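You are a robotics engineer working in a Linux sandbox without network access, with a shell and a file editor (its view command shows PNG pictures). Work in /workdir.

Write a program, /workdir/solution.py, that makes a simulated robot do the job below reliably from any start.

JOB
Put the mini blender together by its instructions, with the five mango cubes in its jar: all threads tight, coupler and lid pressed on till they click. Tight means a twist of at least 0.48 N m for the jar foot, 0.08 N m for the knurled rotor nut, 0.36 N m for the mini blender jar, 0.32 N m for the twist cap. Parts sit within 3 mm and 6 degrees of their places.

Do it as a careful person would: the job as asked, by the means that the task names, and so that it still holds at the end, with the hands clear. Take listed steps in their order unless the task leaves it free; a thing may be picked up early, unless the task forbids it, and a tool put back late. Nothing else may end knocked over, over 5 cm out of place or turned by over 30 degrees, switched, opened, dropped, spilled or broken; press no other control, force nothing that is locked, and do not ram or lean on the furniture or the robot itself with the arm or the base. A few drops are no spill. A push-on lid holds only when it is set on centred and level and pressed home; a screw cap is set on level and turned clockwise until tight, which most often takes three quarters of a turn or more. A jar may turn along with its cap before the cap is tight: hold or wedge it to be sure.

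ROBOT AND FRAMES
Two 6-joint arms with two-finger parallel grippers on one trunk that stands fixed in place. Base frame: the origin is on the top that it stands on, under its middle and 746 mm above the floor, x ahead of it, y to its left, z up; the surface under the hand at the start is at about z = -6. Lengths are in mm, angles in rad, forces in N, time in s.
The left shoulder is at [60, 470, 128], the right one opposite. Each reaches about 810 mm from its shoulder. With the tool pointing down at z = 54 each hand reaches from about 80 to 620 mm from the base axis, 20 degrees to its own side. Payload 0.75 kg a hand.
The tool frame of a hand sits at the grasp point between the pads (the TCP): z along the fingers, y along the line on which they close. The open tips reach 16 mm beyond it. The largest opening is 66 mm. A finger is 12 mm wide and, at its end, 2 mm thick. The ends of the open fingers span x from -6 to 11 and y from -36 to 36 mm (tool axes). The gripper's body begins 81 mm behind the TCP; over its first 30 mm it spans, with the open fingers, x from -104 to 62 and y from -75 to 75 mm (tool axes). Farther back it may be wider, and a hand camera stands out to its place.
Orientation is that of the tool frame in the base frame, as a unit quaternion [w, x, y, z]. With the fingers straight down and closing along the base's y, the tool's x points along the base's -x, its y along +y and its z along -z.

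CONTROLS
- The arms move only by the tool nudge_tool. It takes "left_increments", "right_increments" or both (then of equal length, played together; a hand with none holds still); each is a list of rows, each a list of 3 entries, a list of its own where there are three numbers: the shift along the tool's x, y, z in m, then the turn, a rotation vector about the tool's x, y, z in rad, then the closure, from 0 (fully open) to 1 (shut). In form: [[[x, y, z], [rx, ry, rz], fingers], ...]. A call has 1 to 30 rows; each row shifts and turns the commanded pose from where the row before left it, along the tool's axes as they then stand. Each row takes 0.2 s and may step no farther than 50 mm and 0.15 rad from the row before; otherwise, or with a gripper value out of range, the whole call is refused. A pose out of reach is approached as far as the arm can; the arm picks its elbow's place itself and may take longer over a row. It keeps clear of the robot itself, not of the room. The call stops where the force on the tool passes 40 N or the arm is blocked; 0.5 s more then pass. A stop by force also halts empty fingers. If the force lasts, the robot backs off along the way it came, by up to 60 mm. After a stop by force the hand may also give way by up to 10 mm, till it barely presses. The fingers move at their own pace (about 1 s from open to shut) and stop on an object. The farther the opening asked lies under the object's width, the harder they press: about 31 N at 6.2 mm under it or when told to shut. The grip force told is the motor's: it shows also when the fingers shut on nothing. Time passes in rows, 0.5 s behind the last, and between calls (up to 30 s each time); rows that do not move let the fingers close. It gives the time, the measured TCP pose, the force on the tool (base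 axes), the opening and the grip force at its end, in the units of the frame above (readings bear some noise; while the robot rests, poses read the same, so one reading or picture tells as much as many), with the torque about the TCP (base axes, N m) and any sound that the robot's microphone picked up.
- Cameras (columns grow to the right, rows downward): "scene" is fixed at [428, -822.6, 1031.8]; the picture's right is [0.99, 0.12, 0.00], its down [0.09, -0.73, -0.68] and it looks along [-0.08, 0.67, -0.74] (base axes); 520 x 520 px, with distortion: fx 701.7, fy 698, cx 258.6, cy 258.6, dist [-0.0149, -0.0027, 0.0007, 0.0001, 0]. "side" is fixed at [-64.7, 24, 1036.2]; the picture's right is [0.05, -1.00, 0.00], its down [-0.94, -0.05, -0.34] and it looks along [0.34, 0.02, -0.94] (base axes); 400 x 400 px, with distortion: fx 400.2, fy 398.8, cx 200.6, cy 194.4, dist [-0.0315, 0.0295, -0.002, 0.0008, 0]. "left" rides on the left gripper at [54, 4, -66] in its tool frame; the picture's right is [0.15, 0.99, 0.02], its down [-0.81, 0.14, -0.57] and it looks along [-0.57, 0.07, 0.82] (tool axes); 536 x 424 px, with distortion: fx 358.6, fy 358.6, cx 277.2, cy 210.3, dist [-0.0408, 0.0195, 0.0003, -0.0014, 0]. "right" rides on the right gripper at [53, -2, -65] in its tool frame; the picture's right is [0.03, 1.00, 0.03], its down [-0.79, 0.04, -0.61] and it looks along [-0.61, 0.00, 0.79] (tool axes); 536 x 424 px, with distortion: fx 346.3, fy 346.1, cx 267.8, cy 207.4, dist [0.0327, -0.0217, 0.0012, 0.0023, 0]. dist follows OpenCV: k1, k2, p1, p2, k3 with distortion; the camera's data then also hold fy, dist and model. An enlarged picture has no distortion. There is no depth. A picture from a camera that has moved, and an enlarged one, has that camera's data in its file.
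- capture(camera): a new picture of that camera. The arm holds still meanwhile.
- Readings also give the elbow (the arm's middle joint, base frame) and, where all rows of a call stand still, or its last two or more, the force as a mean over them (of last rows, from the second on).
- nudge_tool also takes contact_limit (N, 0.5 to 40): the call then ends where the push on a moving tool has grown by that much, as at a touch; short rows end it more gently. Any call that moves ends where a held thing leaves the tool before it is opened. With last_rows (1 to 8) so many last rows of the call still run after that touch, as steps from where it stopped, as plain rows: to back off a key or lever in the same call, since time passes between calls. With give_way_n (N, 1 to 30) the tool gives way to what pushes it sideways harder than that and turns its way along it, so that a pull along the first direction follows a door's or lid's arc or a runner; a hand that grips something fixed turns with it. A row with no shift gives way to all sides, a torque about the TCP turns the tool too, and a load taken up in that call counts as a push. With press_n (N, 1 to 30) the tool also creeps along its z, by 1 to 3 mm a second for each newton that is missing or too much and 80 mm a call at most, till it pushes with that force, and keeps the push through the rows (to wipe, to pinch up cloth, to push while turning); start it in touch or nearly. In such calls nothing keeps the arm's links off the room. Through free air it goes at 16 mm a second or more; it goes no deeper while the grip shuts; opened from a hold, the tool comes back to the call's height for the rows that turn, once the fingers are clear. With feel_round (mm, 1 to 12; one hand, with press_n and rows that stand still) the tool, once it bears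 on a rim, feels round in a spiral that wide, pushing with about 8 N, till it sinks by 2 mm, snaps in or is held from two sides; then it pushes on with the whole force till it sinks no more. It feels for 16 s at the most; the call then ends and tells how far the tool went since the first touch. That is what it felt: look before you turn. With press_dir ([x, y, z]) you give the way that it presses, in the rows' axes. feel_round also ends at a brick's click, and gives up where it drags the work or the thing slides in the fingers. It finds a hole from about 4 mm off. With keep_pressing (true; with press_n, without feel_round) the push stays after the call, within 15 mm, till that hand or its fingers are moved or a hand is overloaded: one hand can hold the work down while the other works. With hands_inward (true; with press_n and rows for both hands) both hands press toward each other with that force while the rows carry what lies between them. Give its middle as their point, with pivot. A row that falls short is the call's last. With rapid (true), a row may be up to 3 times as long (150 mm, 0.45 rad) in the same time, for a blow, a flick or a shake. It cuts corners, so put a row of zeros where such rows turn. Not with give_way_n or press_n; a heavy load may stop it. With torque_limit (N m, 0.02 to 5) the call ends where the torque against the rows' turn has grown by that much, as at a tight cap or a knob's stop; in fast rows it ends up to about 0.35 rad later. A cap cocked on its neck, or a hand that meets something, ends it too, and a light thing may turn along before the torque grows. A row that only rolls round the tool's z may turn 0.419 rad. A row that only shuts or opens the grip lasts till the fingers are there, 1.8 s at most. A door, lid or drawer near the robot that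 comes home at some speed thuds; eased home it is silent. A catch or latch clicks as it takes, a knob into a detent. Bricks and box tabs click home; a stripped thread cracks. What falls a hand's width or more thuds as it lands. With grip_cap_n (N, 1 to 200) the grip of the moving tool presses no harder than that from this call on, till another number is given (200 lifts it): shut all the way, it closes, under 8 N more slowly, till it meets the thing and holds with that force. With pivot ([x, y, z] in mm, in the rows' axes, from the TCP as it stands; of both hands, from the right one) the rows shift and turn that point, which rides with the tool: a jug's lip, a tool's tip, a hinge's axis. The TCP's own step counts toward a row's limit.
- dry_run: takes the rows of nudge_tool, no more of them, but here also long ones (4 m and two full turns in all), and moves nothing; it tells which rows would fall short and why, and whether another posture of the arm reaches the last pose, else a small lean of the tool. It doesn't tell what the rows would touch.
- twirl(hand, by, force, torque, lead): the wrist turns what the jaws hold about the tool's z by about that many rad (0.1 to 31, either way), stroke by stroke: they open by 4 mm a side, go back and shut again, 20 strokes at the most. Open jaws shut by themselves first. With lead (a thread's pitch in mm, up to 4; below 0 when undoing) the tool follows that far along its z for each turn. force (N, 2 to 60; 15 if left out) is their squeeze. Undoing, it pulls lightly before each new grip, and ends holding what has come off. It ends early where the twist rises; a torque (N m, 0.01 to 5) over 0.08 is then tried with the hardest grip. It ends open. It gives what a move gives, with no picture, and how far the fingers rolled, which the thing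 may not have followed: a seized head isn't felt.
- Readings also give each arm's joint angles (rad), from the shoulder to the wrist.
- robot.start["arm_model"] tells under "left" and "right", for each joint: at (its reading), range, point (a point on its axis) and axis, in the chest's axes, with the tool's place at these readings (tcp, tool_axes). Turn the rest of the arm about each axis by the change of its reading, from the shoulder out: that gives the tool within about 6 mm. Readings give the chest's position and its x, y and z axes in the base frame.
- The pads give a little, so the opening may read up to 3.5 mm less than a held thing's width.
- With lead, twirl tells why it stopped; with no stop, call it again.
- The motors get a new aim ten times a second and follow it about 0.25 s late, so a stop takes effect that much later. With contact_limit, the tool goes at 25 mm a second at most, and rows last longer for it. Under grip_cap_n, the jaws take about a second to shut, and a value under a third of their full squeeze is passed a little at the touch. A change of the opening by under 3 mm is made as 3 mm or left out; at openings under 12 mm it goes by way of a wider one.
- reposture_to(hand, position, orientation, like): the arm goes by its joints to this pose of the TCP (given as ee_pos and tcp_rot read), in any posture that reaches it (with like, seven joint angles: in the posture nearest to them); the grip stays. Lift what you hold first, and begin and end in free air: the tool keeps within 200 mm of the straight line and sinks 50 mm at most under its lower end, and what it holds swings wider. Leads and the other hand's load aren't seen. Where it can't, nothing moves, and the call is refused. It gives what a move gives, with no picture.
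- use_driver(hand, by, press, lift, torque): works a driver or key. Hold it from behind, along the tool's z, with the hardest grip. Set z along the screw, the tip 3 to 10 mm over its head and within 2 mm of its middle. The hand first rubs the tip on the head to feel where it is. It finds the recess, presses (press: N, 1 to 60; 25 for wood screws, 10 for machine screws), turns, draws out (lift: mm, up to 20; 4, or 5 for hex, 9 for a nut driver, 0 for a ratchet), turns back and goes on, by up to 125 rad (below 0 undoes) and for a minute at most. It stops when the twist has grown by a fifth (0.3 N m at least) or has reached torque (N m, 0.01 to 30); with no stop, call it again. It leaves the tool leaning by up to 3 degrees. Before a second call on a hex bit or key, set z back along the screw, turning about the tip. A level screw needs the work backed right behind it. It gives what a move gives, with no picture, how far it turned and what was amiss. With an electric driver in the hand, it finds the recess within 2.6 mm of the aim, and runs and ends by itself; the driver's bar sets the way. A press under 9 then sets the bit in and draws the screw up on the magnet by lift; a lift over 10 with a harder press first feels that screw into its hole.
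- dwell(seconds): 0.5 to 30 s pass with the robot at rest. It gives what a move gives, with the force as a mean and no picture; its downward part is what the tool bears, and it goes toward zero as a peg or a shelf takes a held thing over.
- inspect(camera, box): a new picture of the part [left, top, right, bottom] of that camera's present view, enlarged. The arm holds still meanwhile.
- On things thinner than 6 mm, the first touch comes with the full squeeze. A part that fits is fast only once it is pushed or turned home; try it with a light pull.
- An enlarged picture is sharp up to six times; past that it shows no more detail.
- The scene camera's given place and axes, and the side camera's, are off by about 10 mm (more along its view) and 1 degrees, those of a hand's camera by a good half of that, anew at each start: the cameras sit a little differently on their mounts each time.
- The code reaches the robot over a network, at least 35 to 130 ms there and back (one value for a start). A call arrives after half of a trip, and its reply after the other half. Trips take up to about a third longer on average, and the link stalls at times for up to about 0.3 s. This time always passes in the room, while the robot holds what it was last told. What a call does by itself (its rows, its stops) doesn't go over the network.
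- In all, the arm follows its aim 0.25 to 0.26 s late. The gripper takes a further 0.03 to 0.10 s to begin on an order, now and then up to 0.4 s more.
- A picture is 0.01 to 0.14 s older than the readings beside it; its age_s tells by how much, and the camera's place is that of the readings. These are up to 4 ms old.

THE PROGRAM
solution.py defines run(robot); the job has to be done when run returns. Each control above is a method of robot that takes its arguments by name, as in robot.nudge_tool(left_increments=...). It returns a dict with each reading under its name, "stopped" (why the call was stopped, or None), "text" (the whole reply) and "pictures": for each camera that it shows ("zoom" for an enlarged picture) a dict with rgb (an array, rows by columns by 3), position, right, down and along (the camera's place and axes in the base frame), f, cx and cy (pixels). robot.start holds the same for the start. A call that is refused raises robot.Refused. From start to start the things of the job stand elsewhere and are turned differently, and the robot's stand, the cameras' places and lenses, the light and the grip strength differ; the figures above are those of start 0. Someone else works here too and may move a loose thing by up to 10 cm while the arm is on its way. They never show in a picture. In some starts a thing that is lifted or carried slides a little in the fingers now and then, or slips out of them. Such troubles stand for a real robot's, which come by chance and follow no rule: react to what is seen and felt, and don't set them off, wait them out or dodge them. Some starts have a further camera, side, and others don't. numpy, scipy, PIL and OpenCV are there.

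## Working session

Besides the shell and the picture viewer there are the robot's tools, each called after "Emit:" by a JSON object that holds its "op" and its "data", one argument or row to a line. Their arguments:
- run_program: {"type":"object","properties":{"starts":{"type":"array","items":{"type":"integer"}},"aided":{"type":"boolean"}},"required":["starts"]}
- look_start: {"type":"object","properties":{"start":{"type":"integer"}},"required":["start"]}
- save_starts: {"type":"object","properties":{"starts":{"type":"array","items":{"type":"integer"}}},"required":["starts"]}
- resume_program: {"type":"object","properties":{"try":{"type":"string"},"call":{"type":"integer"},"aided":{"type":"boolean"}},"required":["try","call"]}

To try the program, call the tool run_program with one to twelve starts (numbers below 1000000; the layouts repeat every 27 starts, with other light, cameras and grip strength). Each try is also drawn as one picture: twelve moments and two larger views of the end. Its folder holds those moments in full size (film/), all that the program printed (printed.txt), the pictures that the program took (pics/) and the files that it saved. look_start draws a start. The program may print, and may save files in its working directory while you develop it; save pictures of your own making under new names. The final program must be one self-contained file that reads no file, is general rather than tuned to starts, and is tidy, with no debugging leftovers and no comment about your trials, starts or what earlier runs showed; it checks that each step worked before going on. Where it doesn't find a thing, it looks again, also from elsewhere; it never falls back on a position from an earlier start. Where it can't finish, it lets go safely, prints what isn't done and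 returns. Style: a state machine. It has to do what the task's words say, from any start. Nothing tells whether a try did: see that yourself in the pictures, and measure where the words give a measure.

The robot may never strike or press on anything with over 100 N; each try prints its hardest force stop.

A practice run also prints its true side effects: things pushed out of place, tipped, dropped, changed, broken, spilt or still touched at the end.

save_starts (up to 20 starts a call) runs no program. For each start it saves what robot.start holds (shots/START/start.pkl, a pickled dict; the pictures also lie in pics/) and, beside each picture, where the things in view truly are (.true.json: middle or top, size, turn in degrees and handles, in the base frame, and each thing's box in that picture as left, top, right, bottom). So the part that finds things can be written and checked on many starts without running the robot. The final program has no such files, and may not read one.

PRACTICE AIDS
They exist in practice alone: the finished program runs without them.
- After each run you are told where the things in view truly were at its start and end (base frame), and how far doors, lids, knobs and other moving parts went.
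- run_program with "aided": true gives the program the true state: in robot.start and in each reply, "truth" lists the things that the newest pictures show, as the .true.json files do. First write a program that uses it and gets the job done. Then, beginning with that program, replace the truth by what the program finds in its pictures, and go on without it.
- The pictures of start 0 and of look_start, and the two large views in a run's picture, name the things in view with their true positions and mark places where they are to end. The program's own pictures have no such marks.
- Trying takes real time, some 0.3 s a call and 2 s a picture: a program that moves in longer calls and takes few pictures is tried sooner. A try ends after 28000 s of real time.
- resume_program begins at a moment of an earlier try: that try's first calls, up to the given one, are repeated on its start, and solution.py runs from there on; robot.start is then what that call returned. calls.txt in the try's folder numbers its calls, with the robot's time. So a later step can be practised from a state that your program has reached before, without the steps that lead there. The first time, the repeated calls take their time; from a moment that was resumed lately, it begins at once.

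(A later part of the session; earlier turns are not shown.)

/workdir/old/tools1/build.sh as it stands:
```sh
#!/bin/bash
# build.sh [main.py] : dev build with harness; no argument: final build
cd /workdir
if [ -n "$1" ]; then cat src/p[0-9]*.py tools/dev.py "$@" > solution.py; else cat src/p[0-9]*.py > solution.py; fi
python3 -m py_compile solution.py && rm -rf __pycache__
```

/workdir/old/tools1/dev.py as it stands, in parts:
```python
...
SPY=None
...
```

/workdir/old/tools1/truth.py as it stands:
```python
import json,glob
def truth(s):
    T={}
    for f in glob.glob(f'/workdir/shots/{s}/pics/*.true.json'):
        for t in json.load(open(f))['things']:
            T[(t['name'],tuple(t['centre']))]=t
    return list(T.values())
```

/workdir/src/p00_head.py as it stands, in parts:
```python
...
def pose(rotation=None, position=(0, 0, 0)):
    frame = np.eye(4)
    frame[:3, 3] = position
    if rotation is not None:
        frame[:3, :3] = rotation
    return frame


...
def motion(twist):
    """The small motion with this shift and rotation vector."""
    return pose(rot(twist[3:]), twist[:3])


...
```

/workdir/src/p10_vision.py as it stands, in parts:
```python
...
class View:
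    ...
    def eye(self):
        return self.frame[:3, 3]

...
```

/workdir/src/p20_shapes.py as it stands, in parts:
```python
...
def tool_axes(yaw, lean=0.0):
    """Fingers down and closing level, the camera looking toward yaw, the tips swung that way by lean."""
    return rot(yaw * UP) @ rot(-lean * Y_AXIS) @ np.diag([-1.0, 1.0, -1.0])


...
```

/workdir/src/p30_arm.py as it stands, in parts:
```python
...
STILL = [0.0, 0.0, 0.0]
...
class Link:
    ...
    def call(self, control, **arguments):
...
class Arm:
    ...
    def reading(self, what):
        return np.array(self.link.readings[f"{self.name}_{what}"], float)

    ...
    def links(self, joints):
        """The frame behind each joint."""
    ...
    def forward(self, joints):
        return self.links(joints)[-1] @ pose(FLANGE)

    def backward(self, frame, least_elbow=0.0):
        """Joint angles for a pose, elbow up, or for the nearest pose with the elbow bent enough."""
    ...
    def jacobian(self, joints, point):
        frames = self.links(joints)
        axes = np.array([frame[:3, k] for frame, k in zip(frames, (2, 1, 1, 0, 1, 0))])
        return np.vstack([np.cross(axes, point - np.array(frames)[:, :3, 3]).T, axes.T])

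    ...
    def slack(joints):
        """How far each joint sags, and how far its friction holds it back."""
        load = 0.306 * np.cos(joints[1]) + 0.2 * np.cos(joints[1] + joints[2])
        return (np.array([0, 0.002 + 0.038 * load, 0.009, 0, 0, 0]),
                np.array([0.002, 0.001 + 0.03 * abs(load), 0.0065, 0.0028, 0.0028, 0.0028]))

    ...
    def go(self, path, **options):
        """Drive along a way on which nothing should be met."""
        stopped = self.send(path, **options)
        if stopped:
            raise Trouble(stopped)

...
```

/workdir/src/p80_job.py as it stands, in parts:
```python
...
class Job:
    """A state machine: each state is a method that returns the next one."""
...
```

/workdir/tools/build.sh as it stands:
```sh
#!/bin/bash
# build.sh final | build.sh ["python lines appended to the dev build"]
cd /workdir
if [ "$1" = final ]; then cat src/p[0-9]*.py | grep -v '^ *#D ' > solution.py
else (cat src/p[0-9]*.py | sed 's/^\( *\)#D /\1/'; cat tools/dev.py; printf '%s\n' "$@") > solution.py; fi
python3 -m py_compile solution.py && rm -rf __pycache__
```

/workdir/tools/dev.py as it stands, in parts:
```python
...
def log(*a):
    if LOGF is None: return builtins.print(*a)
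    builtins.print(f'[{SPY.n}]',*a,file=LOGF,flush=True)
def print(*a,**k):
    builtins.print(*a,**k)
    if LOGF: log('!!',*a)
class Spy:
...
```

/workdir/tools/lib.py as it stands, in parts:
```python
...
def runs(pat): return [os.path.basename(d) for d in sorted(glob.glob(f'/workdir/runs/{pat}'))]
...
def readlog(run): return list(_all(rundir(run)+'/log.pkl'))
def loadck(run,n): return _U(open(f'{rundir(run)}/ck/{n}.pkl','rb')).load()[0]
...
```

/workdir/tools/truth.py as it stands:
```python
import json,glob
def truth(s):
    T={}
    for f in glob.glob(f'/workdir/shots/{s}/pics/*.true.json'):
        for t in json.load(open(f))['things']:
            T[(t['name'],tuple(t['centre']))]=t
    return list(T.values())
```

```bash
cd /workdir && cat > tools/fric.py <<'E'
exec(open('/workdir/tools/lib.py').read())
def series(r):
    job=loadck(r,0); out={}
    arms={a.name:a for a in job.room.arms}; C={}; alive={}
    for n,a in arms.items():
        q=a.joints; C[n]=pose(tool_axes(0),a.forward(q-a.slack(q)[0]*0.7)[:3,3]); out[n]=[]; alive[n]=True
    for n,name,k,rep in readlog(r):
        if name!='nudge_tool': continue
        h='left' if 'left_increments' in k else 'right'; a=arms[h]; q0=a.joints; job.link.readings.update(rep)
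        if rep['stopped']: alive[h]=False
        if not alive[h]: continue
        path=[a.backward(C[h])]
        for s,t,c in k[h+'_increments']:
            C[h]=C[h]@motion(np.r_[np.array(s)*1000,t]); path.append(a.backward(C[h]))
        q=a.joints; w=a.links(q)[4][:3,3]
        J=a.jacobian(q,w); tau=np.r_[J[:3,:3].T@a.reading('wrist_force')/1000,J[3:,3:].T@a.reading('torque')]
        out[h].append(dict(n=n,q=q,q0=q0,path=np.array(path),tau=tau,C=C[h],op=a.opening))
    return arms,out
E
python3 - <<'E'
exec(open('/workdir/tools/fric.py').read())
arms,o=series('049_start9')
for d in o['left'][:70]:
    print(d['n'],len(d['path'])-1,'q',d['q'][:3],'dq',(1000*(d['q']-d['q0'])[:5]).round().astype(int),'e',(1000*(d['q']-d['path'][-1])).round().astype(int),'tau',d['tau'])
E
```

```text
1 14 q [-0.28 -1.65  1.38] dq [ 607 -464  313    1  136] e [-6 17 -1  2 -6 -4] tau [-0.09  1.65 -0.71  0.1  -0.22 -0.07]
5 19 q [-1.03 -1.24  0.74] dq [-743  413 -640   -4   32] e [ 0  2 18  3 -3  9] tau [ 0.45 -0.74  1.1  -0.12 -0.23  0.07]
8 10 q [-1.05 -1.26  1.36] dq [ -26  -18  614    4 -805] e [ 0  1  4 -3  5  4] tau [ 0.1  -0.89 -0.76  0.05  0.21 -0.03]
11 29 q [-1.11 -1.02  1.05] dq [ -57  240 -311   62   57] e [ 1  2 18 -1  0 10] tau [ 0.08 -0.89  1.49 -0.   -0.17  0.01]
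14 18 q [-1.11 -0.88  0.85] dq [  -3  136 -203  -22  261] e [-2  0 18  0  3  0] tau [ 0.23 -1.31  0.55  0.03  0.08 -0.02]
17 29 q [-0.98 -1.25  1.43] dq [ 126 -369  581  -63 -514] e [-3 23 -1  1 10  4] tau [-0.16  2.35 -0.97  0.11  0.16  0.02]
19 16 q [-1.04 -0.92  0.88] dq [ -54  334 -542   46  392] e [ 1 15 -1 -2 10  2] tau [ 0.25  0.03 -1.18  0.01  0.2  -0.  ]
21 30 q [-0.63 -1.32  1.22] dq [ 410 -403  338    8  256] e [-2 24 -6  1  2  7] tau [-0.24  2.09 -0.63 -0.05 -0.22  0.01]
22 27 q [-0.27 -1.65  1.39] dq [ 359 -332  163    0  339] e [ 1 19 -8 -2  4 14] tau [-0.21  1.68 -0.36 -0.02 -0.21  0.02]
54 6 q [-0.68 -1.67  1.49] dq [-407  -17  106    3  -96] e [  2  14 -10  -1  11  10] tau [-0.02  0.36 -0.94 -0.04  0.07  0.04]
71 16 q [-0.5  -1.05  1.08] dq [ 174  617 -408   -5 -254] e [-2  1 11  2  9 -1] tau [-0.06 -1.6   0.85  0.07  0.17  0.01]
73 30 q [-0.63 -1.03  1.05] dq [-128   24  -38    7   11] e [ 2  7  0 -2  7 16] tau [ 0.    0.04  0.59  0.07 -0.16  0.02]
75 27 q [-0.83 -1.48  1.84] dq [-198 -450  798  -13 -343] e [ 4 12 -4 -2 11  4] tau [ 0.14  1.45 -0.74 -0.03  0.06 -0.01]
77 25 q [-0.93 -1.47  1.83] dq [-105   13  -10   15   -6] e [ 2 -5 12 -1  8  5] tau [-0.04 -0.9   0.67 -0.08  0.08 -0.04]
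82 16 q [-0.9  -1.21  1.77] dq [ 30 260 -68  30 -49] e [-5 -7 11  2  8 -3] tau [-0.26 -1.5   0.04 -0.1   0.21 -0.06]
84 2 q [-0.9  -1.18  1.77] dq [ 5 23 -1 -3 -4] e [-3 -5 10 -1 10  9] tau [ 0.08 -0.85  1.42 -0.01 -0.03 -0.  ]
85 5 q [-0.89 -1.16  1.8 ] dq [  5  25  36   1 -70] e [-2 -2 -7  2 17 11] tau [-0.11 -0.99 -1.26  0.13  0.22  0.1 ]
86 2 q [-0.89 -1.16  1.81] dq [ -1  -3  12   0 -11] e [-2 14 -2  7 12  0] tau [ 0.    1.66 -0.9   0.08  0.11  0.07]
87 2 q [-0.89 -1.17  1.81] dq [  2  -3   1 -11  -3] e [ 0 14 10 -1  9  5] tau [0.19 1.82 0.62 0.08 0.04 0.03]
88 2 q [-0.89 -1.16  1.82] dq [ -4   1   4  15 -13] e [ 2 -9  2  0 10  2] tau [ 0.29 -1.38 -1.14 -0.04  0.18 -0.03]
89 5 q [-0.89 -1.16  1.82] dq [ 0  2  2  0 -2] e [ 2 -7  4  0  8  6] tau [-0.33 -1.16 -1.57 -0.06  0.21 -0.02]
90 6 q [-0.89 -1.22  1.79] dq [ -1 -53 -34   1 101] e [ 2 17 11 -1 10  3] tau [ 0.29  2.37  1.6  -0.07 -0.24 -0.05]
91 30 q [-1.09 -0.53  0.38] dq [ -198   687 -1409    18   563] e [ 2  1 12  0  3  1] tau [-0.54 -1.11  0.27  0.06 -0.21 -0.02]
96 4 q [-1.09 -0.55  0.46] dq [ -1 -25  85   0 -82] e [-1 33 -4  5  9 -2] tau [ 0.76  2.37 -0.33 -0.03  0.22 -0.02]
97 2 q [-1.09 -0.55  0.46] dq [0 2 1 0 0] e [-1 36 -6 -5  9  3] tau [ 0.16  2.85 -0.27  0.03  0.23 -0.02]
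98 2 q [-1.09 -0.57  0.47] dq [ -1 -21   5   7  -1] e [-5 38 -2  2  9  1] tau [ 0.01  3.49  1.23 -0.02 -0.19 -0.  ]
99 2 q [-1.09 -0.57  0.46] dq [ 0  1 -4 -2 -3] e [-3  4  8  0  6  6] tau [-0.14 -1.12  0.75  0.09 -0.11 -0.02]
100 2 q [-1.09 -0.56  0.47] dq [ 0  9 10  0 -3] e [-6  0  4  6  3  0] tau [-0.4  -1.62 -0.38  0.06 -0.03 -0.01]
101 2 q [-1.09 -0.56  0.47] dq [ 3  8 -7 -9  7] e [-3  5  7  0 10  3] tau [ 0.04 -0.71  0.73  0.09 -0.08  0.02]
102 2 q [-1.09 -0.54  0.44] dq [ -1  11 -22   2  10] e [-4 12 -8  1 20 -1] tau [-0.13 -1.42  0.57  0.05 -0.22  0.  ]
103 2 q [-1.09 -0.54  0.45] dq [ 0  0  1  0 -1] e [-4 13 -6  1 12 -3] tau [-0.13 -0.5  -0.88  0.07  0.2  -0.01]
104 2 q [-1.09 -0.55  0.45] dq [ 0 -1  3  2  4] e [-4 12  7  2  6  0] tau [-0.06  0.64  0.65 -0.05 -0.24 -0.04]
109 2 q [-1.09 -0.58  0.5 ] dq [  6 -33  56 -21 -50] e [-3 28  5  2  4 -4] tau [-0.73  2.63 -0.44  0.1   0.19 -0.04]
110 2 q [-1.08 -0.58  0.5 ] dq [1 1 0 1 6] e [-3  4  5 -1  2  1] tau [-0.05 -0.25 -0.59  0.08 -0.01  0.01]
115 4 q [-1.09 -0.55  0.46] dq [ -2  29 -47   6  34] e [  1  12 -10  -1  19   9] tau [-0.06 -1.51  0.52  0.03 -0.22  0.01]
116 4 q [-1.09 -0.56  0.5 ] dq [ -1 -16  45   2 -35] e [ 0 28  0  1  8  8] tau [-0.36  1.8  -0.66 -0.12  0.27  0.01]
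117 4 q [-1.09 -0.57  0.52] dq [  0  -2  17   0 -15] e [ 0 28 -2  1 11  7] tau [ 0.81  1.49 -0.9  -0.04  0.2   0.02]
122 4 q [-1.09 -0.57  0.53] dq [ 0 -3  6 -2 -2] e [ 0  1 -7 -1  1  6] tau [-0.37 -3.74 -3.43 -0.03  0.13  0.01]
123 4 q [-1.09 -0.57  0.53] dq [0 0 0 0 0] e [  0 -19 -17   0  -1   6] tau [ 0.31 -7.04 -4.04  0.02 -0.28  0.  ]
124 4 q [-1.09 -0.57  0.53] dq [-1  1  2  4 -4] e [  0 -33 -23   6  -7   7] tau [ 0.16 -9.05 -4.81 -0.1  -0.07 -0.01]
125 5 q [-1.09 -0.57  0.52] dq [-1  3 -4  1  3] e [ 0 36 -3 -1 10  5] tau [ 0.03  3.21 -0.18 -0.17  0.16  0.07]
126 5 q [-1.09 -0.57  0.53] dq [-3 -4  4  0 -3] e [-4 33  1  0  7  1] tau [ 0.51  2.26 -0.61 -0.09  0.11  0.03]
127 7 q [-1.09 -0.56  0.4 ] dq [  -1    7 -124    3  117] e [-1  9 -2  2 13  2] tau [ 0.28 -1.3   0.11 -0.07 -0.11 -0.01]
132 30 q [-0.52 -1.05  1.02] dq [ 571 -491  617  -55  -98] e [ -3  31 -14   3  11   7] tau [ 0.34  1.97 -0.83  0.05  0.07  0.01]
133 3 q [-0.48 -1.09  1.06] dq [ 42 -33  35  -6   5] e [  2  30 -13   0  10  15] tau [-0.24  2.48 -0.83  0.08 -0.08 -0.01]
135 26 q [-0.64 -1.08  1.04] dq [-163   11  -12   12    5] e [ 3  4  4 -3  7  4] tau [ 0.09 -1.24  0.21  0.    0.05  0.  ]
139 8 q [-0.73 -1.05  1.44] dq [ -85   28  398  405 -545] e [ 2 -7  3 -7  8 11] tau [-0.14 -1.11 -1.15 -0.07  0.21 -0.03]
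141 2 q [-0.72 -1.03  1.44] dq [  9  16  -1   1 -16] e [  0  -7   2 -10   9  14] tau [-0.45 -1.08 -0.82 -0.15  0.21 -0.09]
142 9 q [-0.69 -0.96  1.46] dq [ 26  75  21  32 -93] e [-3 -5  3 -3  1  6] tau [-0.4  -1.3  -1.07 -0.15  0.23 -0.11]
143 2 q [-0.69 -0.95  1.45] dq [ 1  2 -8 -3 12] e [ 0 -3 14 -6 -1 12] tau [-0.05 -0.8   1.6   0.06 -0.21  0.  ]
144 2 q [-0.69 -0.95  1.44] dq [ -1   1 -10  -5  10] e [-2 21  8 -5  9 10] tau [ 0.24  1.96  1.56  0.11 -0.23  0.07]
145 3 q [-0.68 -0.95  1.46] dq [  6  -1  13   3 -40] e [ -3   7   4 -11   1  10] tau [ 0.06  0.25 -0.87 -0.14  0.18 -0.08]
146 5 q [-0.68 -0.95  1.46] dq [ 0  0 -1  6  3] e [-2  6  3 -4  3  7] tau [-0.22  0.22 -0.04 -0.1  -0.22 -0.07]
147 6 q [-0.69 -1.01  1.41] dq [ -1 -52 -43 -29  80] e [-2 30  7 -7 12  5] tau [ 0.06  3.14  1.81  0.11 -0.21  0.04]
148 30 q [-1.19 -0.64  0.43] dq [-508  364 -981  -22  655] e [-3 -4  7 -4  9  0] tau [-0.39 -1.34 -0.76  0.08  0.22  0.02]
149 2 q [-1.19 -0.59  0.43] dq [ -1  47  -2   0 -28] e [-4  8  4 -1 15  6] tau [-0.18 -0.97  0.67  0.08  0.24  0.04]
154 6 q [-1.18 -0.6   0.52] dq [ 11  -7  84 -11 -75] e [-6 35  5  3  6  7] tau [-0.44  3.01 -0.29  0.09  0.21  0.01]
155 2 q [-1.18 -0.6   0.51] dq [  1  -1 -10  -7   9] e [-5 34 10  0  4  6] tau [-0.26  2.77  0.62  0.13  0.15  0.01]
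160 4 q [-1.18 -0.61  0.53] dq [  1  -5  23   0 -17] e [ 0 32  7 -5  2  2] tau [ 0.55  2.9  -0.31 -0.07  0.22  0.02]
161 4 q [-1.18 -0.61  0.55] dq [  0  -3  18   0 -16] e [ 0 31  4 -6  3  4] tau [ 0.22  3.23 -0.12 -0.07  0.27 -0.  ]
162 4 q [-1.18 -0.61  0.56] dq [  0   0  15   0 -14] e [ 0 33  0 -6  6  2] tau [ 0.1   2.37 -0.59 -0.07  0.22  0.03]
163 4 q [-1.18 -0.62  0.59] dq [ -2  -9  27   4 -20] e [-2 25  9 -3  2  3] tau [-0.14  2.65 -0.58 -0.07  0.41  0.02]
168 3 q [-1.18 -0.63  0.61] dq [ -1 -12  22   1 -14] e [ -3 -21   2  15 -14  10] tau [ 0.76 -5.53 -3.14  0.05  0.05  0.15]
```

```bash
cd /workdir && sed -i "s/if rep\['stopped'\]: alive\[h\]=False/if rep['stopped']: C[h]=a.read_pose; seg[h]+=1; continue/; s/C={}; alive={}/C={}; alive={}; seg={'left':0,'right':0}/; s/op=a.opening))/op=a.opening,seg=seg[h]))/" tools/fric.py && python3 - <<'E'
exec(open('/workdir/tools/fric.py').read())
arms,o=series('049_start34')
I=lambda v:(1000*v).round().astype(int)
for d in o['left']:
  if 560<=d['n']<=596: print(d['n'],len(d['path'])-1,'q',I(d['q'][1:3]),'dc',I((d['path'][-1]-d['path'][0])[1:3]),'dq',I((d['q']-d['q0'])[1:3]),'e',I(d['q']-d['path'][-1])[1:3],'tau',d['tau'][1:3])
arms,o=series('049_start9')
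for d in o['left']:
  if 238<=d['n']<=285: print(d['n'],len(d['path'])-1,'q',I(d['q'][1:3]),'dc',I((d['path'][-1]-d['path'][0])[1:3]),'dq',I((d['q']-d['q0'])[1:3]),'e',I(d['q']-d['path'][-1])[1:3],'tau',d['tau'][1:3])
E
```

```text
560 30 q [-726  575] dc [  8 -14] dq [ 16 -22] e [-14  21] tau [-0.28 -0.21]
561 30 q [-726  582] dc [  9 -14] dq [1 6] e [-22  41] tau [-0.01  0.78]
562 5 q [-725  572] dc [ 1 -2] dq [  1 -10] e [-22  34] tau [-0.82  0.71]
564 2 q [-720  581] dc [18  1] dq [5 9] e [-36  42] tau [-1.26 -0.44]
565 2 q [-711  584] dc [ 0 24] dq [9 2] e [-27  20] tau [-1.33 -0.96]
566 6 q [-720  682] dc [-39  99] dq [-9 99] e [ 3 20] tau [ 2.57 -0.7 ]
567 2 q [-730  693] dc [-6  0] dq [-10  11] e [ 0 32] tau [ 2.79 -0.1 ]
568 2 q [-728  674] dc [  1 -18] dq [  2 -19] e [ 1 31] tau [2.46 0.88]
569 2 q [-730  679] dc [11  0] dq [-2  4] e [-12  35] tau [1.29 0.04]
570 2 q [-730  678] dc [0 9] dq [ 0 -1] e [-12  25] tau [0.36 0.26]
571 2 q [-721  681] dc [21  1] dq [9 3] e [-24  27] tau [-1.52  0.18]
572 2 q [-726  686] dc [-27   0] dq [-5  5] e [-2 32] tau [ 2.6  -0.61]
573 2 q [-726  687] dc [-4  0] dq [0 1] e [ 1 33] tau [3.12 0.52]
574 2 q [-725  677] dc [-4  0] dq [  1 -10] e [ 6 24] tau [2.52 1.44]
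575 3 q [-745  697] dc [-24  35] dq [-20  20] e [10  9] tau [ 2.85 -0.58]
576 4 q [-770  708] dc [-16  -6] dq [-25  12] e [ 1 26] tau [ 2.44 -0.86]
577 5 q [-770  708] dc [0 0] dq [0 0] e [ 1 26] tau [ 2.65 -0.69]
578 7 q [-772  593] dc [  20 -140] dq [  -2 -116] e [-22  51] tau [0.21 1.25]
583 2 q [-747  592] dc [ 43 -11] dq [25 -1] e [-40  61] tau [-0.84  0.77]
585 2 q [-711  579] dc [27  2] dq [ 36 -13] e [-31  46] tau [-1.35  0.74]
586 2 q [-705  574] dc [-1 19] dq [ 6 -5] e [-24  21] tau [-0.96 -1.02]
587 2 q [-706  591] dc [-1 14] dq [-1 18] e [-24  25] tau [-0.43 -0.81]
588 2 q [-705  600] dc [-16   9] dq [1 8] e [-7 24] tau [ 1.21 -0.62]
589 2 q [-709  608] dc [-9  0] dq [-4  9] e [-2 33] tau [ 2.3  -0.59]
590 2 q [-720  611] dc [-10   0] dq [-10   3] e [-3 36] tau [ 2.81 -0.6 ]
591 5 q [-726  669] dc [-8 71] dq [-6 58] e [-2 24] tau [ 1.97 -0.81]
592 2 q [-726  671] dc [0 5] dq [0 2] e [-2 21] tau [1.45 0.19]
593 2 q [-727  688] dc [0 3] dq [-1 17] e [-3 35] tau [ 2.55 -0.73]
594 2 q [-727  680] dc [  1 -19] dq [ 0 -7] e [-4 47] tau [2.34 1.51]
595 3 q [-726  688] dc [ 0 33] dq [1 7] e [-3 21] tau [ 1.51 -0.84]
596 5 q [-728  690] dc [0 0] dq [-1  2] e [-4 24] tau [ 2.13 -0.49]
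238 2 q [-581  307] dc [33  7] dq [34 -6] e [-26  30] tau [-1.04 -0.34]
243 5 q [-593  404] dc [-50 115] dq [-13  98] e [11 13] tau [2.57 0.69]
244 2 q [-600  411] dc [-4  0] dq [-7  7] e [ 8 21] tau [ 2.2  -0.31]
245 2 q [-600  388] dc [  1 -14] dq [  1 -23] e [ 8 12] tau [1.25 0.3 ]
246 2 q [-599  408] dc [ 0 24] dq [ 0 19] e [9 8] tau [2.72 0.03]
247 2 q [-603  424] dc [0 0] dq [-4 17] e [ 5 24] tau [1.73 1.09]
248 2 q [-602  402] dc [  1 -20] dq [  1 -22] e [ 5 23] tau [2.07 1.43]
249 2 q [-592  391] dc [29  2] dq [ 11 -12] e [-13   9] tau [-1.18  0.3 ]
250 2 q [-593  404] dc [-25  14] dq [-1 14] e [11  8] tau [ 2.7  -0.02]
251 2 q [-593  407] dc [-5 -1] dq [0 3] e [15 12] tau [3.39 1.12]
252 2 q [-596  395] dc [ -4 -13] dq [ -2 -12] e [16 12] tau [2.85 0.34]
253 2 q [-604  410] dc [-1 13] dq [-9 15] e [ 8 15] tau [ 1.94 -0.32]
258 2 q [-605  407] dc [ 28 -19] dq [ 0 -4] e [-21  30] tau [-1.15  0.57]
263 4 q [-605  413] dc [-19  21] dq [0 6] e [-2 16] tau [1.49 0.07]
264 7 q [-612  327] dc [  16 -114] dq [ -7 -86] e [-24  44] tau [-0.28  0.65]
267 2 q [-572  302] dc [30  3] dq [ 39 -24] e [-14  16] tau [-1.39  0.22]
272 5 q [-556  340] dc [12 45] dq [16 38] e [-10   9] tau [-1.56  0.24]
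273 2 q [-564  332] dc [-30 -17] dq [-8 -8] e [12 19] tau [3.12 0.6 ]
274 2 q [-573  362] dc [-1 18] dq [-9 29] e [ 4 30] tau [2.9  0.22]
279 2 q [-575  353] dc [20 -5] dq [-2 -8] e [-19  27] tau [-0.64  0.16]
280 4 q [-580  381] dc [-37  44] dq [-5 28] e [13 10] tau [ 2.61 -0.13]
281 4 q [-585  408] dc [-8 33] dq [-6 26] e [16  4] tau [2.79 0.01]
282 4 q [-591  435] dc [-7 30] dq [-6 27] e [17  2] tau [ 2.9  -0.18]
283 4 q [-597  464] dc [-6 27] dq [-6 29] e [17  3] tau [ 3.12 -0.09]
284 4 q [-595  470] dc [-5 25] dq [1 6] e [ 23 -16] tau [ 2.21 -0.44]
```

```bash
cd /workdir && cat > /tmp/a.py <<'E'
exec(open('/workdir/tools/fric.py').read())
D={}
for r in runs('049_*')+runs('046_*')+runs('045_*'):
    try: arms,o=series(r)
    except Exception as e: print(r,e); continue
    for h in o: D[r,h]=o[h]
pickle.dump(D,open('/tmp/fric.pkl','wb'))
E
python3 /tmp/a.py; cat > /tmp/b.py <<'E'
import pickle,numpy as np
np.set_printoptions(precision=2,suppress=True,linewidth=200)
D=pickle.load(open('/tmp/fric.pkl','rb'))
load=lambda q:0.306*np.cos(q[1])+0.2*np.cos(q[1]+q[2])
# tau at the end of short moves in which the joint clearly moved
for j in range(6):
  print('joint',j)
  for sg in(1,-1):
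    A=np.array([(load(d['q']),d['tau'][j]) for k in D for d in D[k] if len(d['path'])<9 and sg*(d['q']-d['q0'])[j]>.004 and sg*(d['path'][-1]-d['path'][max(0,len(d['path'])-3)])[j]>0 and abs(d['tau'][1])<4.2])
    print('  ',sg,len(A),[ (round(a,2),round(np.median(A[m,1]),2),round(A[m,1].std(),2)) for a in (.1,.2,.3,.4) for m in [(A[:,0]>a)&(A[:,0]<a+.1)] if m.sum()>5])
for k in D:
    if len(D[k])<150: continue
    o=[]
    for j in (1,2):
      for sg in(1,-1):
        A=np.array([(load(d['q']),d['tau'][j]) for d in D[k] if len(d['path'])<9 and sg*(d['q']-d['q0'])[j]>.004 and sg*(d['path'][-1]-d['path'][max(0,len(d['path'])-3)])[j]>0 and abs(d['tau'][1])<4.2 and load(d['q'])>.35]).reshape(-1,2)
        o.append(np.median(A[:,1]/(A[:,0] if j==1 else 1)) if len(A) else np.nan)
    print(k,len(D[k]),np.array(o))
E
python3 /tmp/b.py | sed 's/np.float64//g'
```

```text
joint 0
   1 335 [(0.1, (-0.05), (0.15)), (0.2, (-0.09), (0.18)), (0.3, (-0.24), (0.33)), (0.4, (-0.16), (0.3))]
   -1 226 [(0.1, (0.06), (0.13)), (0.2, (0.12), (0.2)), (0.3, (0.19), (0.22)), (0.4, (0.16), (0.27))]
joint 1
   1 502 [(0.1, (-0.77), (0.28)), (0.2, (-1.08), (0.27)), (0.3, (-1.37), (0.47)), (0.4, (-1.13), (0.75))]
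   -1 592 [(0.1, (1.37), (0.34)), (0.2, (1.95), (0.33)), (0.3, (-1.6), (2.51)), (0.4, (2.56), (1.69))]
joint 2
   1 991 [(0.1, (-1.01), (0.32)), (0.2, (-1.15), (0.24)), (0.3, (-1.39), (1.66)), (0.4, (-0.57), (1.11))]
   -1 446 [(0.1, (1.19), (0.36)), (0.2, (1.15), (0.42)), (0.3, (1.25), (0.74)), (0.4, (0.88), (0.63))]
joint 3
   1 323 [(0.1, (-0.07), (0.05)), (0.2, (-0.07), (0.05)), (0.3, (-0.08), (0.05)), (0.4, (-0.08), (0.05))]
   -1 551 [(0.1, (0.06), (0.05)), (0.2, (0.07), (0.05)), (0.3, (0.19), (0.13)), (0.4, (0.07), (0.06))]
joint 4
   1 447 [(0.1, (-0.22), (0.06)), (0.2, (-0.24), (0.04)), (0.3, (-0.24), (0.18)), (0.4, (-0.22), (0.15))]
   -1 1100 [(0.1, (0.23), (0.08)), (0.2, (0.23), (0.1)), (0.3, (0.26), (0.15)), (0.4, (0.23), (0.17))]
joint 5
   1 614 [(0.1, (-0.01), (0.04)), (0.2, (-0.0), (0.03)), (0.3, (-0.02), (0.08)), (0.4, (-0.02), (0.04))]
   -1 532 [(0.1, (0.01), (0.04)), (0.2, (-0.01), (0.03)), (0.3, (-0.0), (0.04)), (0.4, (0.01), (0.03))]
('049_start0', 'left') 554 [-3.    5.91 -0.46  0.87]
('049_start11', 'left') 583 [-2.53  5.74 -0.38  0.56]
('049_start34', 'left') 457 [-2.86  4.72 -0.88  1.11]
('049_start34', 'right') 350 [-2.02 -2.27 -1.15  0.99]
('049_start5', 'left') 369 [-3.01  6.43 -1.06  1.2 ]
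('049_start5', 'right') 165 [-3.54  2.63 -1.02  0.91]
('049_start7', 'left') 388 [-2.81  4.14 -1.08  1.04]
('049_start9', 'left') 223 [-2.86  6.04 -0.29  0.63]
('049_start9', 'right') 305 [-2.39  5.57 -0.71  0.87]
```

```bash
cd /workdir && cat > /tmp/c.py <<'E'
import pickle,numpy as np
np.set_printoptions(precision=2,suppress=True,linewidth=200)
D=pickle.load(open('/tmp/fric.pkl','rb'))
load=lambda q:0.306*np.cos(q[1])+0.2*np.cos(q[1]+q[2])
def play(q): l=load(q); return np.array([0.002, 0.001 + 0.03 * abs(l), 0.0065, 0.0028, 0.0028, 0.0028])
def felt(d):
    l=load(d['q']); return (np.array([0,1.7*l,.1,0,0,0])-d['tau'])/np.array([.2,.6+3.4*l,1.,.08,.23,.03])
def ev(j,w,ps,thr,lo=.4,cl=2,ret=False):
    E=[]
    for k in D:
        s=0;seg=0
        for d in D[k]:
            p=play(d['q'])[j]*ps; dq=(d['q']-d['q0'])[j]; pred=0; x=np.clip(s,-1,1)*p
            for dc in np.diff(d['path'][:,j]):
                x+=dc; y=np.clip(x,-p,p); pred+=x-y; x=y
            if len(d['path'])==3 and d['seg']==seg and abs(d['tau'][1])<4.2 and abs(dq)<.06: E.append(dq-pred)
            s=(x+pred-dq)/p
            if abs(dq)>thr: s=np.sign(dq)*np.clip(s*np.sign(dq),lo,1.1)
            s=(1-w)*np.clip(s,-cl,cl)+w*np.clip(felt(d)[j],-1.2,1.2)
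            seg=d['seg']
    E=np.abs(E)*1000
    return np.array([E.mean(),np.percentile(E,90),np.percentile(E,99)])
for j in (0,1,2,3,4):
    print('joint',j,'now',ev(j,0,1,.001))
    for w,ps,thr in [(0,1,.0035),(0,1,9),(.5,1,9),(.5,1,.0035),(.8,1,9),(1,1,9),(.8,.8,9),(.8,1.2,9),(.5,.5,9),(.5,1.5,9)]:
        print('   w',w,'ps',ps,'thr',thr,ev(j,w,ps,thr,cl=1.2))
E
python3 /tmp/c.py
```

```text
joint 0 now [1.09 2.64 5.72]
   w 0 ps 1 thr 0.0035 [1.12 2.7  5.87]
   w 0 ps 1 thr 9 [1.21 2.92 6.68]
   w 0.5 ps 1 thr 9 [1.23 3.12 6.16]
   w 0.5 ps 1 thr 0.0035 [1.19 3.02 5.8 ]
   w 0.8 ps 1 thr 9 [1.27 3.3  6.32]
   w 1 ps 1 thr 9 [1.29 3.35 6.07]
   w 0.8 ps 0.8 thr 9 [1.28 3.25 6.15]
   w 0.8 ps 1.2 thr 9 [1.27 3.37 6.22]
   w 0.5 ps 0.5 thr 9 [1.31 3.22 6.24]
   w 0.5 ps 1.5 thr 9 [1.23 3.04 6.84]
joint 1 now [ 3.96  9.48 20.57]
   w 0 ps 1 thr 0.0035 [ 3.32  7.88 14.68]
   w 0 ps 1 thr 9 [ 3.5   8.38 17.28]
   w 0.5 ps 1 thr 9 [ 2.91  6.85 12.16]
   w 0.5 ps 1 thr 0.0035 [ 2.91  7.03 11.98]
   w 0.8 ps 1 thr 9 [ 2.92  7.15 12.4 ]
   w 1 ps 1 thr 9 [ 3.    7.2  13.95]
   w 0.8 ps 0.8 thr 9 [ 3.48  8.65 15.45]
   w 0.8 ps 1.2 thr 9 [ 2.75  6.69 11.91]
   w 0.5 ps 0.5 thr 9 [ 5.06 13.79 23.1 ]
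   w 0.5 ps 1.5 thr 9 [ 3.05  7.59 13.65]
joint 2 now [ 5.19 12.44 22.99]
   w 0 ps 1 thr 0.0035 [ 5.13 12.14 22.99]
   w 0 ps 1 thr 9 [ 5.14 12.13 21.86]
   w 0.5 ps 1 thr 9 [ 5.01 12.14 22.45]
   w 0.5 ps 1 thr 0.0035 [ 5.09 12.41 22.74]
   w 0.8 ps 1 thr 9 [ 5.13 12.51 23.93]
   w 1 ps 1 thr 9 [ 5.28 13.14 24.5 ]
   w 0.8 ps 0.8 thr 9 [ 5.17 12.41 24.09]
   w 0.8 ps 1.2 thr 9 [ 5.21 12.95 24.11]
   w 0.5 ps 0.5 thr 9 [ 5.5  12.46 22.84]
   w 0.5 ps 1.5 thr 9 [ 5.22 12.47 24.67]
joint 3 now [2.15 4.75 8.65]
   w 0 ps 1 thr 0.0035 [2.1  4.68 9.09]
   w 0 ps 1 thr 9 [2.15 4.75 8.76]
   w 0.5 ps 1 thr 9 [2.12 4.69 8.62]
   w 0.5 ps 1 thr 0.0035 [2.16 4.75 9.17]
   w 0.8 ps 1 thr 9 [2.2  5.03 8.85]
   w 1 ps 1 thr 9 [2.26 5.12 9.03]
   w 0.8 ps 0.8 thr 9 [2.19 4.99 8.62]
   w 0.8 ps 1.2 thr 9 [2.24 5.09 9.25]
   w 0.5 ps 0.5 thr 9 [2.24 5.03 8.62]
   w 0.5 ps 1.5 thr 9 [2.19 4.89 8.68]
joint 4 now [ 4.44  9.98 17.06]
   w 0 ps 1 thr 0.0035 [ 4.43  9.92 17.2 ]
   w 0 ps 1 thr 9 [ 4.25  9.45 16.6 ]
   w 0.5 ps 1 thr 9 [ 4.29  9.59 17.42]
   w 0.5 ps 1 thr 0.0035 [ 4.46  9.89 17.6 ]
   w 0.8 ps 1 thr 9 [ 4.44  9.75 17.64]
   w 1 ps 1 thr 9 [ 4.56  9.92 17.98]
   w 0.8 ps 0.8 thr 9 [ 4.4   9.78 17.46]
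   w 0.8 ps 1.2 thr 9 [ 4.5   9.89 17.99]
   w 0.5 ps 0.5 thr 9 [ 4.35  9.63 17.21]
   w 0.5 ps 1.5 thr 9 [ 4.39  9.77 17.43]
```

```bash
cd /workdir && cat >> /tmp/c.py <<'E'
E
sed -i '/^for j in (0,1,2,3,4):/,$d' /tmp/c.py; cat > /tmp/d.py <<'E'
exec(open('/tmp/c.py').read())
R=[];Q=[];X=[]
W=np.array([0,.5,.5,.3,.3,0]); ps=np.array([1,1.15,1,1,1,1])
for k in D:
    s=np.zeros(6);seg=0
    for d in D[k]:
        p=play(d['q'])*ps; dq=(d['q']-d['q0']); pred=0; x=np.clip(s,-1,1)*p
        for dc in np.diff(d['path'],axis=0):
            x=x+dc; y=np.clip(x,-p,p); pred=pred+x-y; x=y
        if len(d['path'])==3 and d['seg']==seg and abs(d['tau'][1])<4.2 and abs(dq).max()<.06: R.append(dq-pred);Q.append(d['q']);X.append(np.r_[pred,d['path'][-1]-d['path'][0],prev])
        prev=dq-pred
        s=(x+pred-dq)/p
        s=(1-W)*np.clip(s,-1.2,1.2)+W*np.clip(felt(d),-1.2,1.2); seg=d['seg']
R=np.array(R)*1000;Q=np.array(Q);X=np.array(X)*1000
for a,b in((.25,.5),(.5,.8),(.8,1.2),(1.2,1.6),(1.6,3)):
    m=(Q[:,2]>a)&(Q[:,2]<b); print(a,m.sum(),'std',R[m].std(0),'pitch',(R[m][:,[1,2,4]].sum(1)).std().round(1),'corr23,25,35',np.corrcoef(R[m].T)[[1,1,2],[2,4,4]])
for j in range(6):
    c=np.linalg.lstsq(X,R[:,j],rcond=None)[0]; print(j,c[:6],c[6:12],c[12:],R[:,j].std().round(1),(R[:,j]-X@c).std().round(1))
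for j in (2,4):
  for a,b in((-1e-9,1e-9),(1e-9,2),(2,4),(4,7),(7,12),(12,40)):
    m=(abs(X[:,j])>a)&(abs(X[:,j])<b); v=(R[m,j]+X[m,j])*np.where(X[m,j]<0,-1,1); print(j,a,b,m.sum(),np.percentile(v,[5,25,50,75,95]))
E
python3 /tmp/d.py
```

```text
0.25 169 std [ 1.31  5.31 10.28  2.7   6.95  3.34] pitch 5.0 corr23,25,35 [-0.77  0.73 -0.89]
0.5 518 std [1.34 4.05 7.88 2.64 6.25 2.92] pitch 5.8 corr23,25,35 [-0.6   0.7  -0.82]
0.8 129 std [1.28 2.08 4.31 2.46 4.   3.06] pitch 4.2 corr23,25,35 [-0.26  0.35 -0.64]
1.2 94 std [1.72 2.68 4.18 3.43 3.97 3.67] pitch 3.9 corr23,25,35 [-0.54  0.28 -0.57]
1.6 140 std [3.08 2.48 2.51 3.57 3.   5.34] pitch 3.4 corr23,25,35 [-0.28  0.12 -0.56]
0 [-0.16 -0.    0.01 -0.18  0.01 -0.05] [-0.03  0.   -0.02  0.12 -0.01  0.04] [-0.   -0.02 -0.   -0.03  0.01 -0.01] 1.7 1.6
1 [ 0.22  0.04 -0.07  0.08 -0.09  0.05] [-0.2  -0.01 -0.01 -0.03  0.01 -0.05] [ 0.08  0.12 -0.01  0.05 -0.11  0.02] 3.9 3.8
2 [-0.14 -0.19 -0.28  0.03 -0.35 -0.13] [ 0.08  0.11  0.12 -0.06  0.18  0.07] [-0.13 -0.05 -0.24  0.01 -0.11 -0.04] 7.2 7.0
3 [-0.02  0.01 -0.01  0.02 -0.06  0.03] [ 0.03  0.01  0.06 -0.06  0.1  -0.06] [-0.08 -0.    0.03 -0.14  0.02  0.08] 2.8 2.7
4 [ 0.35  0.08 -0.05  0.15 -0.14  0.11] [-0.22 -0.12 -0.01 -0.02  0.1  -0.07] [ 0.15 -0.01  0.08  0.04 -0.1  -0.02] 5.7 5.3
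5 [-0.23  0.03 -0.06 -0.31  0.01 -0.3 ] [ 0.13 -0.02 -0.02  0.2  -0.06  0.21] [ 0.03 -0.07 -0.06  0.02  0.02 -0.17] 3.5 3.3
2 -1e-09 1e-09 368 [-7.46 -1.78  0.25  2.68 10.66]
2 1e-09 2 108 [-2.54  0.03  2.8   7.2  13.95]
2 2 4 88 [-2.07  0.68  3.73  7.86 15.9 ]
2 4 7 119 [-1.46  2.33  6.41 12.04 21.39]
2 7 12 143 [-0.17  4.1   9.01 14.39 22.74]
2 12 40 200 [ 2.59 11.67 18.76 27.57 41.46]
4 -1e-09 1e-09 349 [-9.43 -3.56 -0.47  2.04  8.81]
4 1e-09 2 115 [-3.77  0.01  2.68  5.98 11.84]
4 2 4 122 [-3.46  0.75  3.39  6.2  12.2 ]
4 4 7 156 [-2.87  2.61  5.87  9.6  16.03]
4 7 12 121 [ 1.29  7.14 11.34 15.16 21.14]
4 12 40 174 [ 8.   15.   21.43 28.53 39.44]
```

```bash
cd /workdir && cat > /tmp/e.py <<'E'
exec(open('/workdir/tools/lib.py').read())
exec(open('/tmp/c.py').read())
A={a.name:a for a in loadck('049_start0',0).room.arms}
keys=[('049_start0','left'),('049_start11','left'),('049_start34','right')]
JJ={}
for k in keys:
    a=A[k[1]]
    for d in D[k]: d['J']=a.jacobian(d['path'][-1],a.forward(d['path'][-1])[:3,3])*np.array([1e-3]*3+[1]*3)[:,None]
def sim(tp,tr,lam,wr,least=0,gain=1):
    R=[];W=np.array([0,.5,.5,.3,.3,0]); ps=np.array([1,1.15,1,1,1,1]); w=np.array([1,1,1,wr,wr,wr])
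    for k in keys:
        s=np.zeros(6);seg=0; lag=np.zeros(6)
        for d in D[k]:
            J=d['J']; Jw=J*w[:,None]; G=gain*Jw.T@np.linalg.inv(Jw@Jw.T+lam**2*np.eye(6))@Jw
            p=play(d['q'])*ps; dq=(d['q']-d['q0']); pred=0; x=np.clip(s,-1,1)*p
            for dc in np.diff(d['path'],axis=0):
                lag=lag+dc; m=0
                for it in range(30):
                    e=J@lag
                    if it>=least and np.linalg.norm(e[:3])<tp and np.linalg.norm(e[3:])<tr: break
                    st=G@lag; lag=lag-st; m=m+st
                x=x+m; y=np.clip(x,-p,p); pred=pred+x-y; x=y
            if len(d['path'])==3 and d['seg']==seg and abs(d['tau'][1])<4.2 and abs(dq).max()<.06: R.append(dq-pred)
            s=(x+pred-dq)/p
            s=(1-W)*np.clip(s,-1.2,1.2)+W*np.clip(felt(d),-1.2,1.2); seg=d['seg']
    return np.abs(R).mean(0)*1000
print(sim(1e-6,1e-6,1e-4,1))
for tp,tr in((.0003,.003),(.0005,.005),(.001,.005),(.001,.01),(.0005,.01),(.002,.02)):
    for lam,wr in((.01,.3),(.03,.3),(.06,.3),(.06,1),(.1,.3)):
        print(tp,tr,lam,wr,sim(tp,tr,lam,wr))
E
OMP_NUM_THREADS=1 python3 /tmp/e.py
```

```text
[1.18 3.13 6.12 2.12 4.78 2.43]
0.0003 0.003 0.01 0.3 [1.18 3.12 6.06 2.12 4.76 2.4 ]
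0.0003 0.003 0.03 0.3 [1.17 3.09 6.14 2.12 4.78 2.39]
0.0003 0.003 0.06 0.3 [1.15 3.14 6.35 2.1  4.86 2.39]
0.0003 0.003 0.06 1 [1.17 3.12 6.22 2.12 4.82 2.39]
0.0003 0.003 0.1 0.3 [1.15 3.16 6.4  2.1  4.9  2.39]
0.0005 0.005 0.01 0.3 [1.18 3.12 6.06 2.14 4.77 2.41]
0.0005 0.005 0.03 0.3 [1.16 3.09 6.04 2.13 4.74 2.37]
0.0005 0.005 0.06 0.3 [1.14 3.15 6.51 2.11 4.94 2.39]
0.0005 0.005 0.06 1 [1.15 3.13 6.35 2.13 4.83 2.41]
0.0005 0.005 0.1 0.3 [1.13 3.21 6.61 2.09 5.06 2.41]
0.001 0.005 0.01 0.3 [1.14 3.11 6.05 2.1  4.82 2.44]
0.001 0.005 0.03 0.3 [1.12 3.14 6.29 2.12 4.96 2.38]
0.001 0.005 0.06 0.3 [1.1  3.27 6.87 2.11 5.24 2.45]
0.001 0.005 0.06 1 [1.12 3.18 6.58 2.1  4.95 2.43]
0.001 0.005 0.1 0.3 [1.09 3.41 7.06 2.09 5.42 2.44]
0.001 0.01 0.01 0.3 [1.14 3.12 6.05 2.1  4.83 2.47]
0.001 0.01 0.03 0.3 [1.12 3.16 6.32 2.13 4.99 2.4 ]
0.001 0.01 0.06 0.3 [1.11 3.28 6.87 2.1  5.24 2.45]
0.001 0.01 0.06 1 [1.12 3.18 6.58 2.1  4.96 2.44]
0.001 0.01 0.1 0.3 [1.08 3.42 7.07 2.1  5.44 2.47]
0.0005 0.01 0.01 0.3 [1.18 3.12 6.06 2.14 4.76 2.41]
0.0005 0.01 0.03 0.3 [1.16 3.09 6.04 2.13 4.74 2.37]
0.0005 0.01 0.06 0.3 [1.13 3.15 6.51 2.11 4.93 2.39]
0.0005 0.01 0.06 1 [1.15 3.12 6.35 2.13 4.83 2.41]
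0.0005 0.01 0.1 0.3 [1.13 3.22 6.61 2.08 5.06 2.41]
0.002 0.02 0.01 0.3 [1.16 3.27 6.6  2.27 5.22 2.57]
0.002 0.02 0.03 0.3 [1.16 3.28 6.86 2.25 5.36 2.5 ]
0.002 0.02 0.06 0.3 [1.15 3.64 7.46 2.24 5.88 2.64]
0.002 0.02 0.06 1 [1.13 3.47 7.1  2.22 5.44 2.55]
0.002 0.02 0.1 0.3 [1.13 3.79 7.75 2.23 6.08 2.7 ]
```

```bash
cd /workdir && cat > /tmp/x.py <<'E'
def run(robot):
    global SPY,LOGF
    LOGF=open('dev.txt','w'); SPY=Spy(robot); job=Job(SPY); a=job.room.arms[0]
    a.go(np.linspace(a.aim,[-1.0,-0.9,0.6,0,1.6,0],15))
    def show(t):
        q=a.joints; J=a.jacobian(q,a.links(q)[4][:3,3]); tau=np.r_[J[:3,:3].T@a.reading('wrist_force')/1000,J[3:,3:].T@a.reading('torque')]
        log(t,((q-q0)/.001534).round().astype(int),tau)
    q0=a.joints
    for i in range(8): job.link.call('dwell',seconds=.5); show('dwell')
    for i in range(12): job.link.call('nudge_tool',left_increments=[[STILL,STILL,0]]); show('zero')
    for i in range(12): job.link.call('nudge_tool',left_increments=[[[0,0,1e-5],STILL,0]]); show('tiny')
    for i in range(12): job.link.call('nudge_tool',left_increments=[[[0,0,1e-3],STILL,0],[[0,0,-1e-3],STILL,0]]); show('back')
    for i in range(12): job.link.call('nudge_tool',left_increments=[[STILL,[0,0,.02],0],[STILL,[0,0,-.02],0]]); show('roll')
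    for i in range(30): job.link.call('nudge_tool',left_increments=[[[2e-4,0,0],STILL,0]]); show('step')
E
tools/build.sh "$(cat /tmp/x.py)"
```

```text
(no output)
```

Emit:
{"op": "run_program", "data": {
  "starts": [0],
  "aided": true
}}

```text
start 0: the program ran to its end; ended at 79 s after 87 calls; force stops 0; side effects: none; picture: runs/050_start0/film.png
truly, at the start (base frame, mm): mini blender base middle [422.0, 70.0, 44.0], turned 29.0 degrees; four-winged rotor middle [278.0, 427.0, 6.0], turned -37.0 degrees; sealing ring middle [397.0, 428.0, 24.0], turned 96.0 degrees; mango cube middle [245.0, -271.0, 17.0], turned 174.0 degrees; mango cube middle [261.0, -228.0, 17.0], turned -22.0 degrees; mango cube middle [324.0, -269.0, 17.0], turned -99.0 degrees; mango cube middle [320.0, -225.0, 17.0], turned 128.0 degrees; mango cube middle [175.0, -216.0, 5.0], turned -157.0 degrees; drive coupler middle [233.0, 281.0, 6.0], turned 69.0 degrees; jar foot middle [385.0, 316.0, 24.0], turned 12.0 degrees; knurled rotor nut middle [267.0, 364.0, 6.0], turned -156.0 degrees; mini blender jar middle [442.0, -147.0, 65.0], turned -53.0 degrees; mini blender lid middle [290.0, -126.0, 14.0], turned -42.0 degrees; twist cap middle [440.0, -245.0, 12.0], turned -26.0 degrees; small fruit board middle [310.0, -244.0, 2.0], turned 91.0 degrees; blender jar tray middle [358.0, -182.0, 1.0], turned -89.0 degrees
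truly, at the end (base frame, mm): mini blender base middle [422.0, 70.0, 44.0], turned 29.0 degrees; four-winged rotor middle [278.0, 427.0, 6.0], turned -37.0 degrees; sealing ring middle [397.0, 428.0, 24.0], turned 96.0 degrees; mango cube middle [245.0, -271.0, 17.0], turned 174.0 degrees; mango cube middle [261.0, -228.0, 17.0], turned -22.0 degrees; mango cube middle [324.0, -269.0, 17.0], turned -99.0 degrees; mango cube middle [320.0, -225.0, 17.0], turned 128.0 degrees; mango cube middle [175.0, -216.0, 5.0], turned -157.0 degrees; drive coupler middle [233.0, 281.0, 6.0], turned 69.0 degrees; jar foot middle [385.0, 316.0, 24.0], turned 12.0 degrees; knurled rotor nut middle [267.0, 364.0, 6.0], turned -156.0 degrees; mini blender jar middle [442.0, -147.0, 65.0], turned -53.0 degrees; mini blender lid middle [290.0, -126.0, 14.0], turned -42.0 degrees; twist cap middle [440.0, -245.0, 12.0], turned -26.0 degrees; small fruit board middle [310.0, -244.0, 2.0], turned 91.0 degrees; blender jar tray middle [358.0, -182.0, 1.0], turned -89.0 degrees
```

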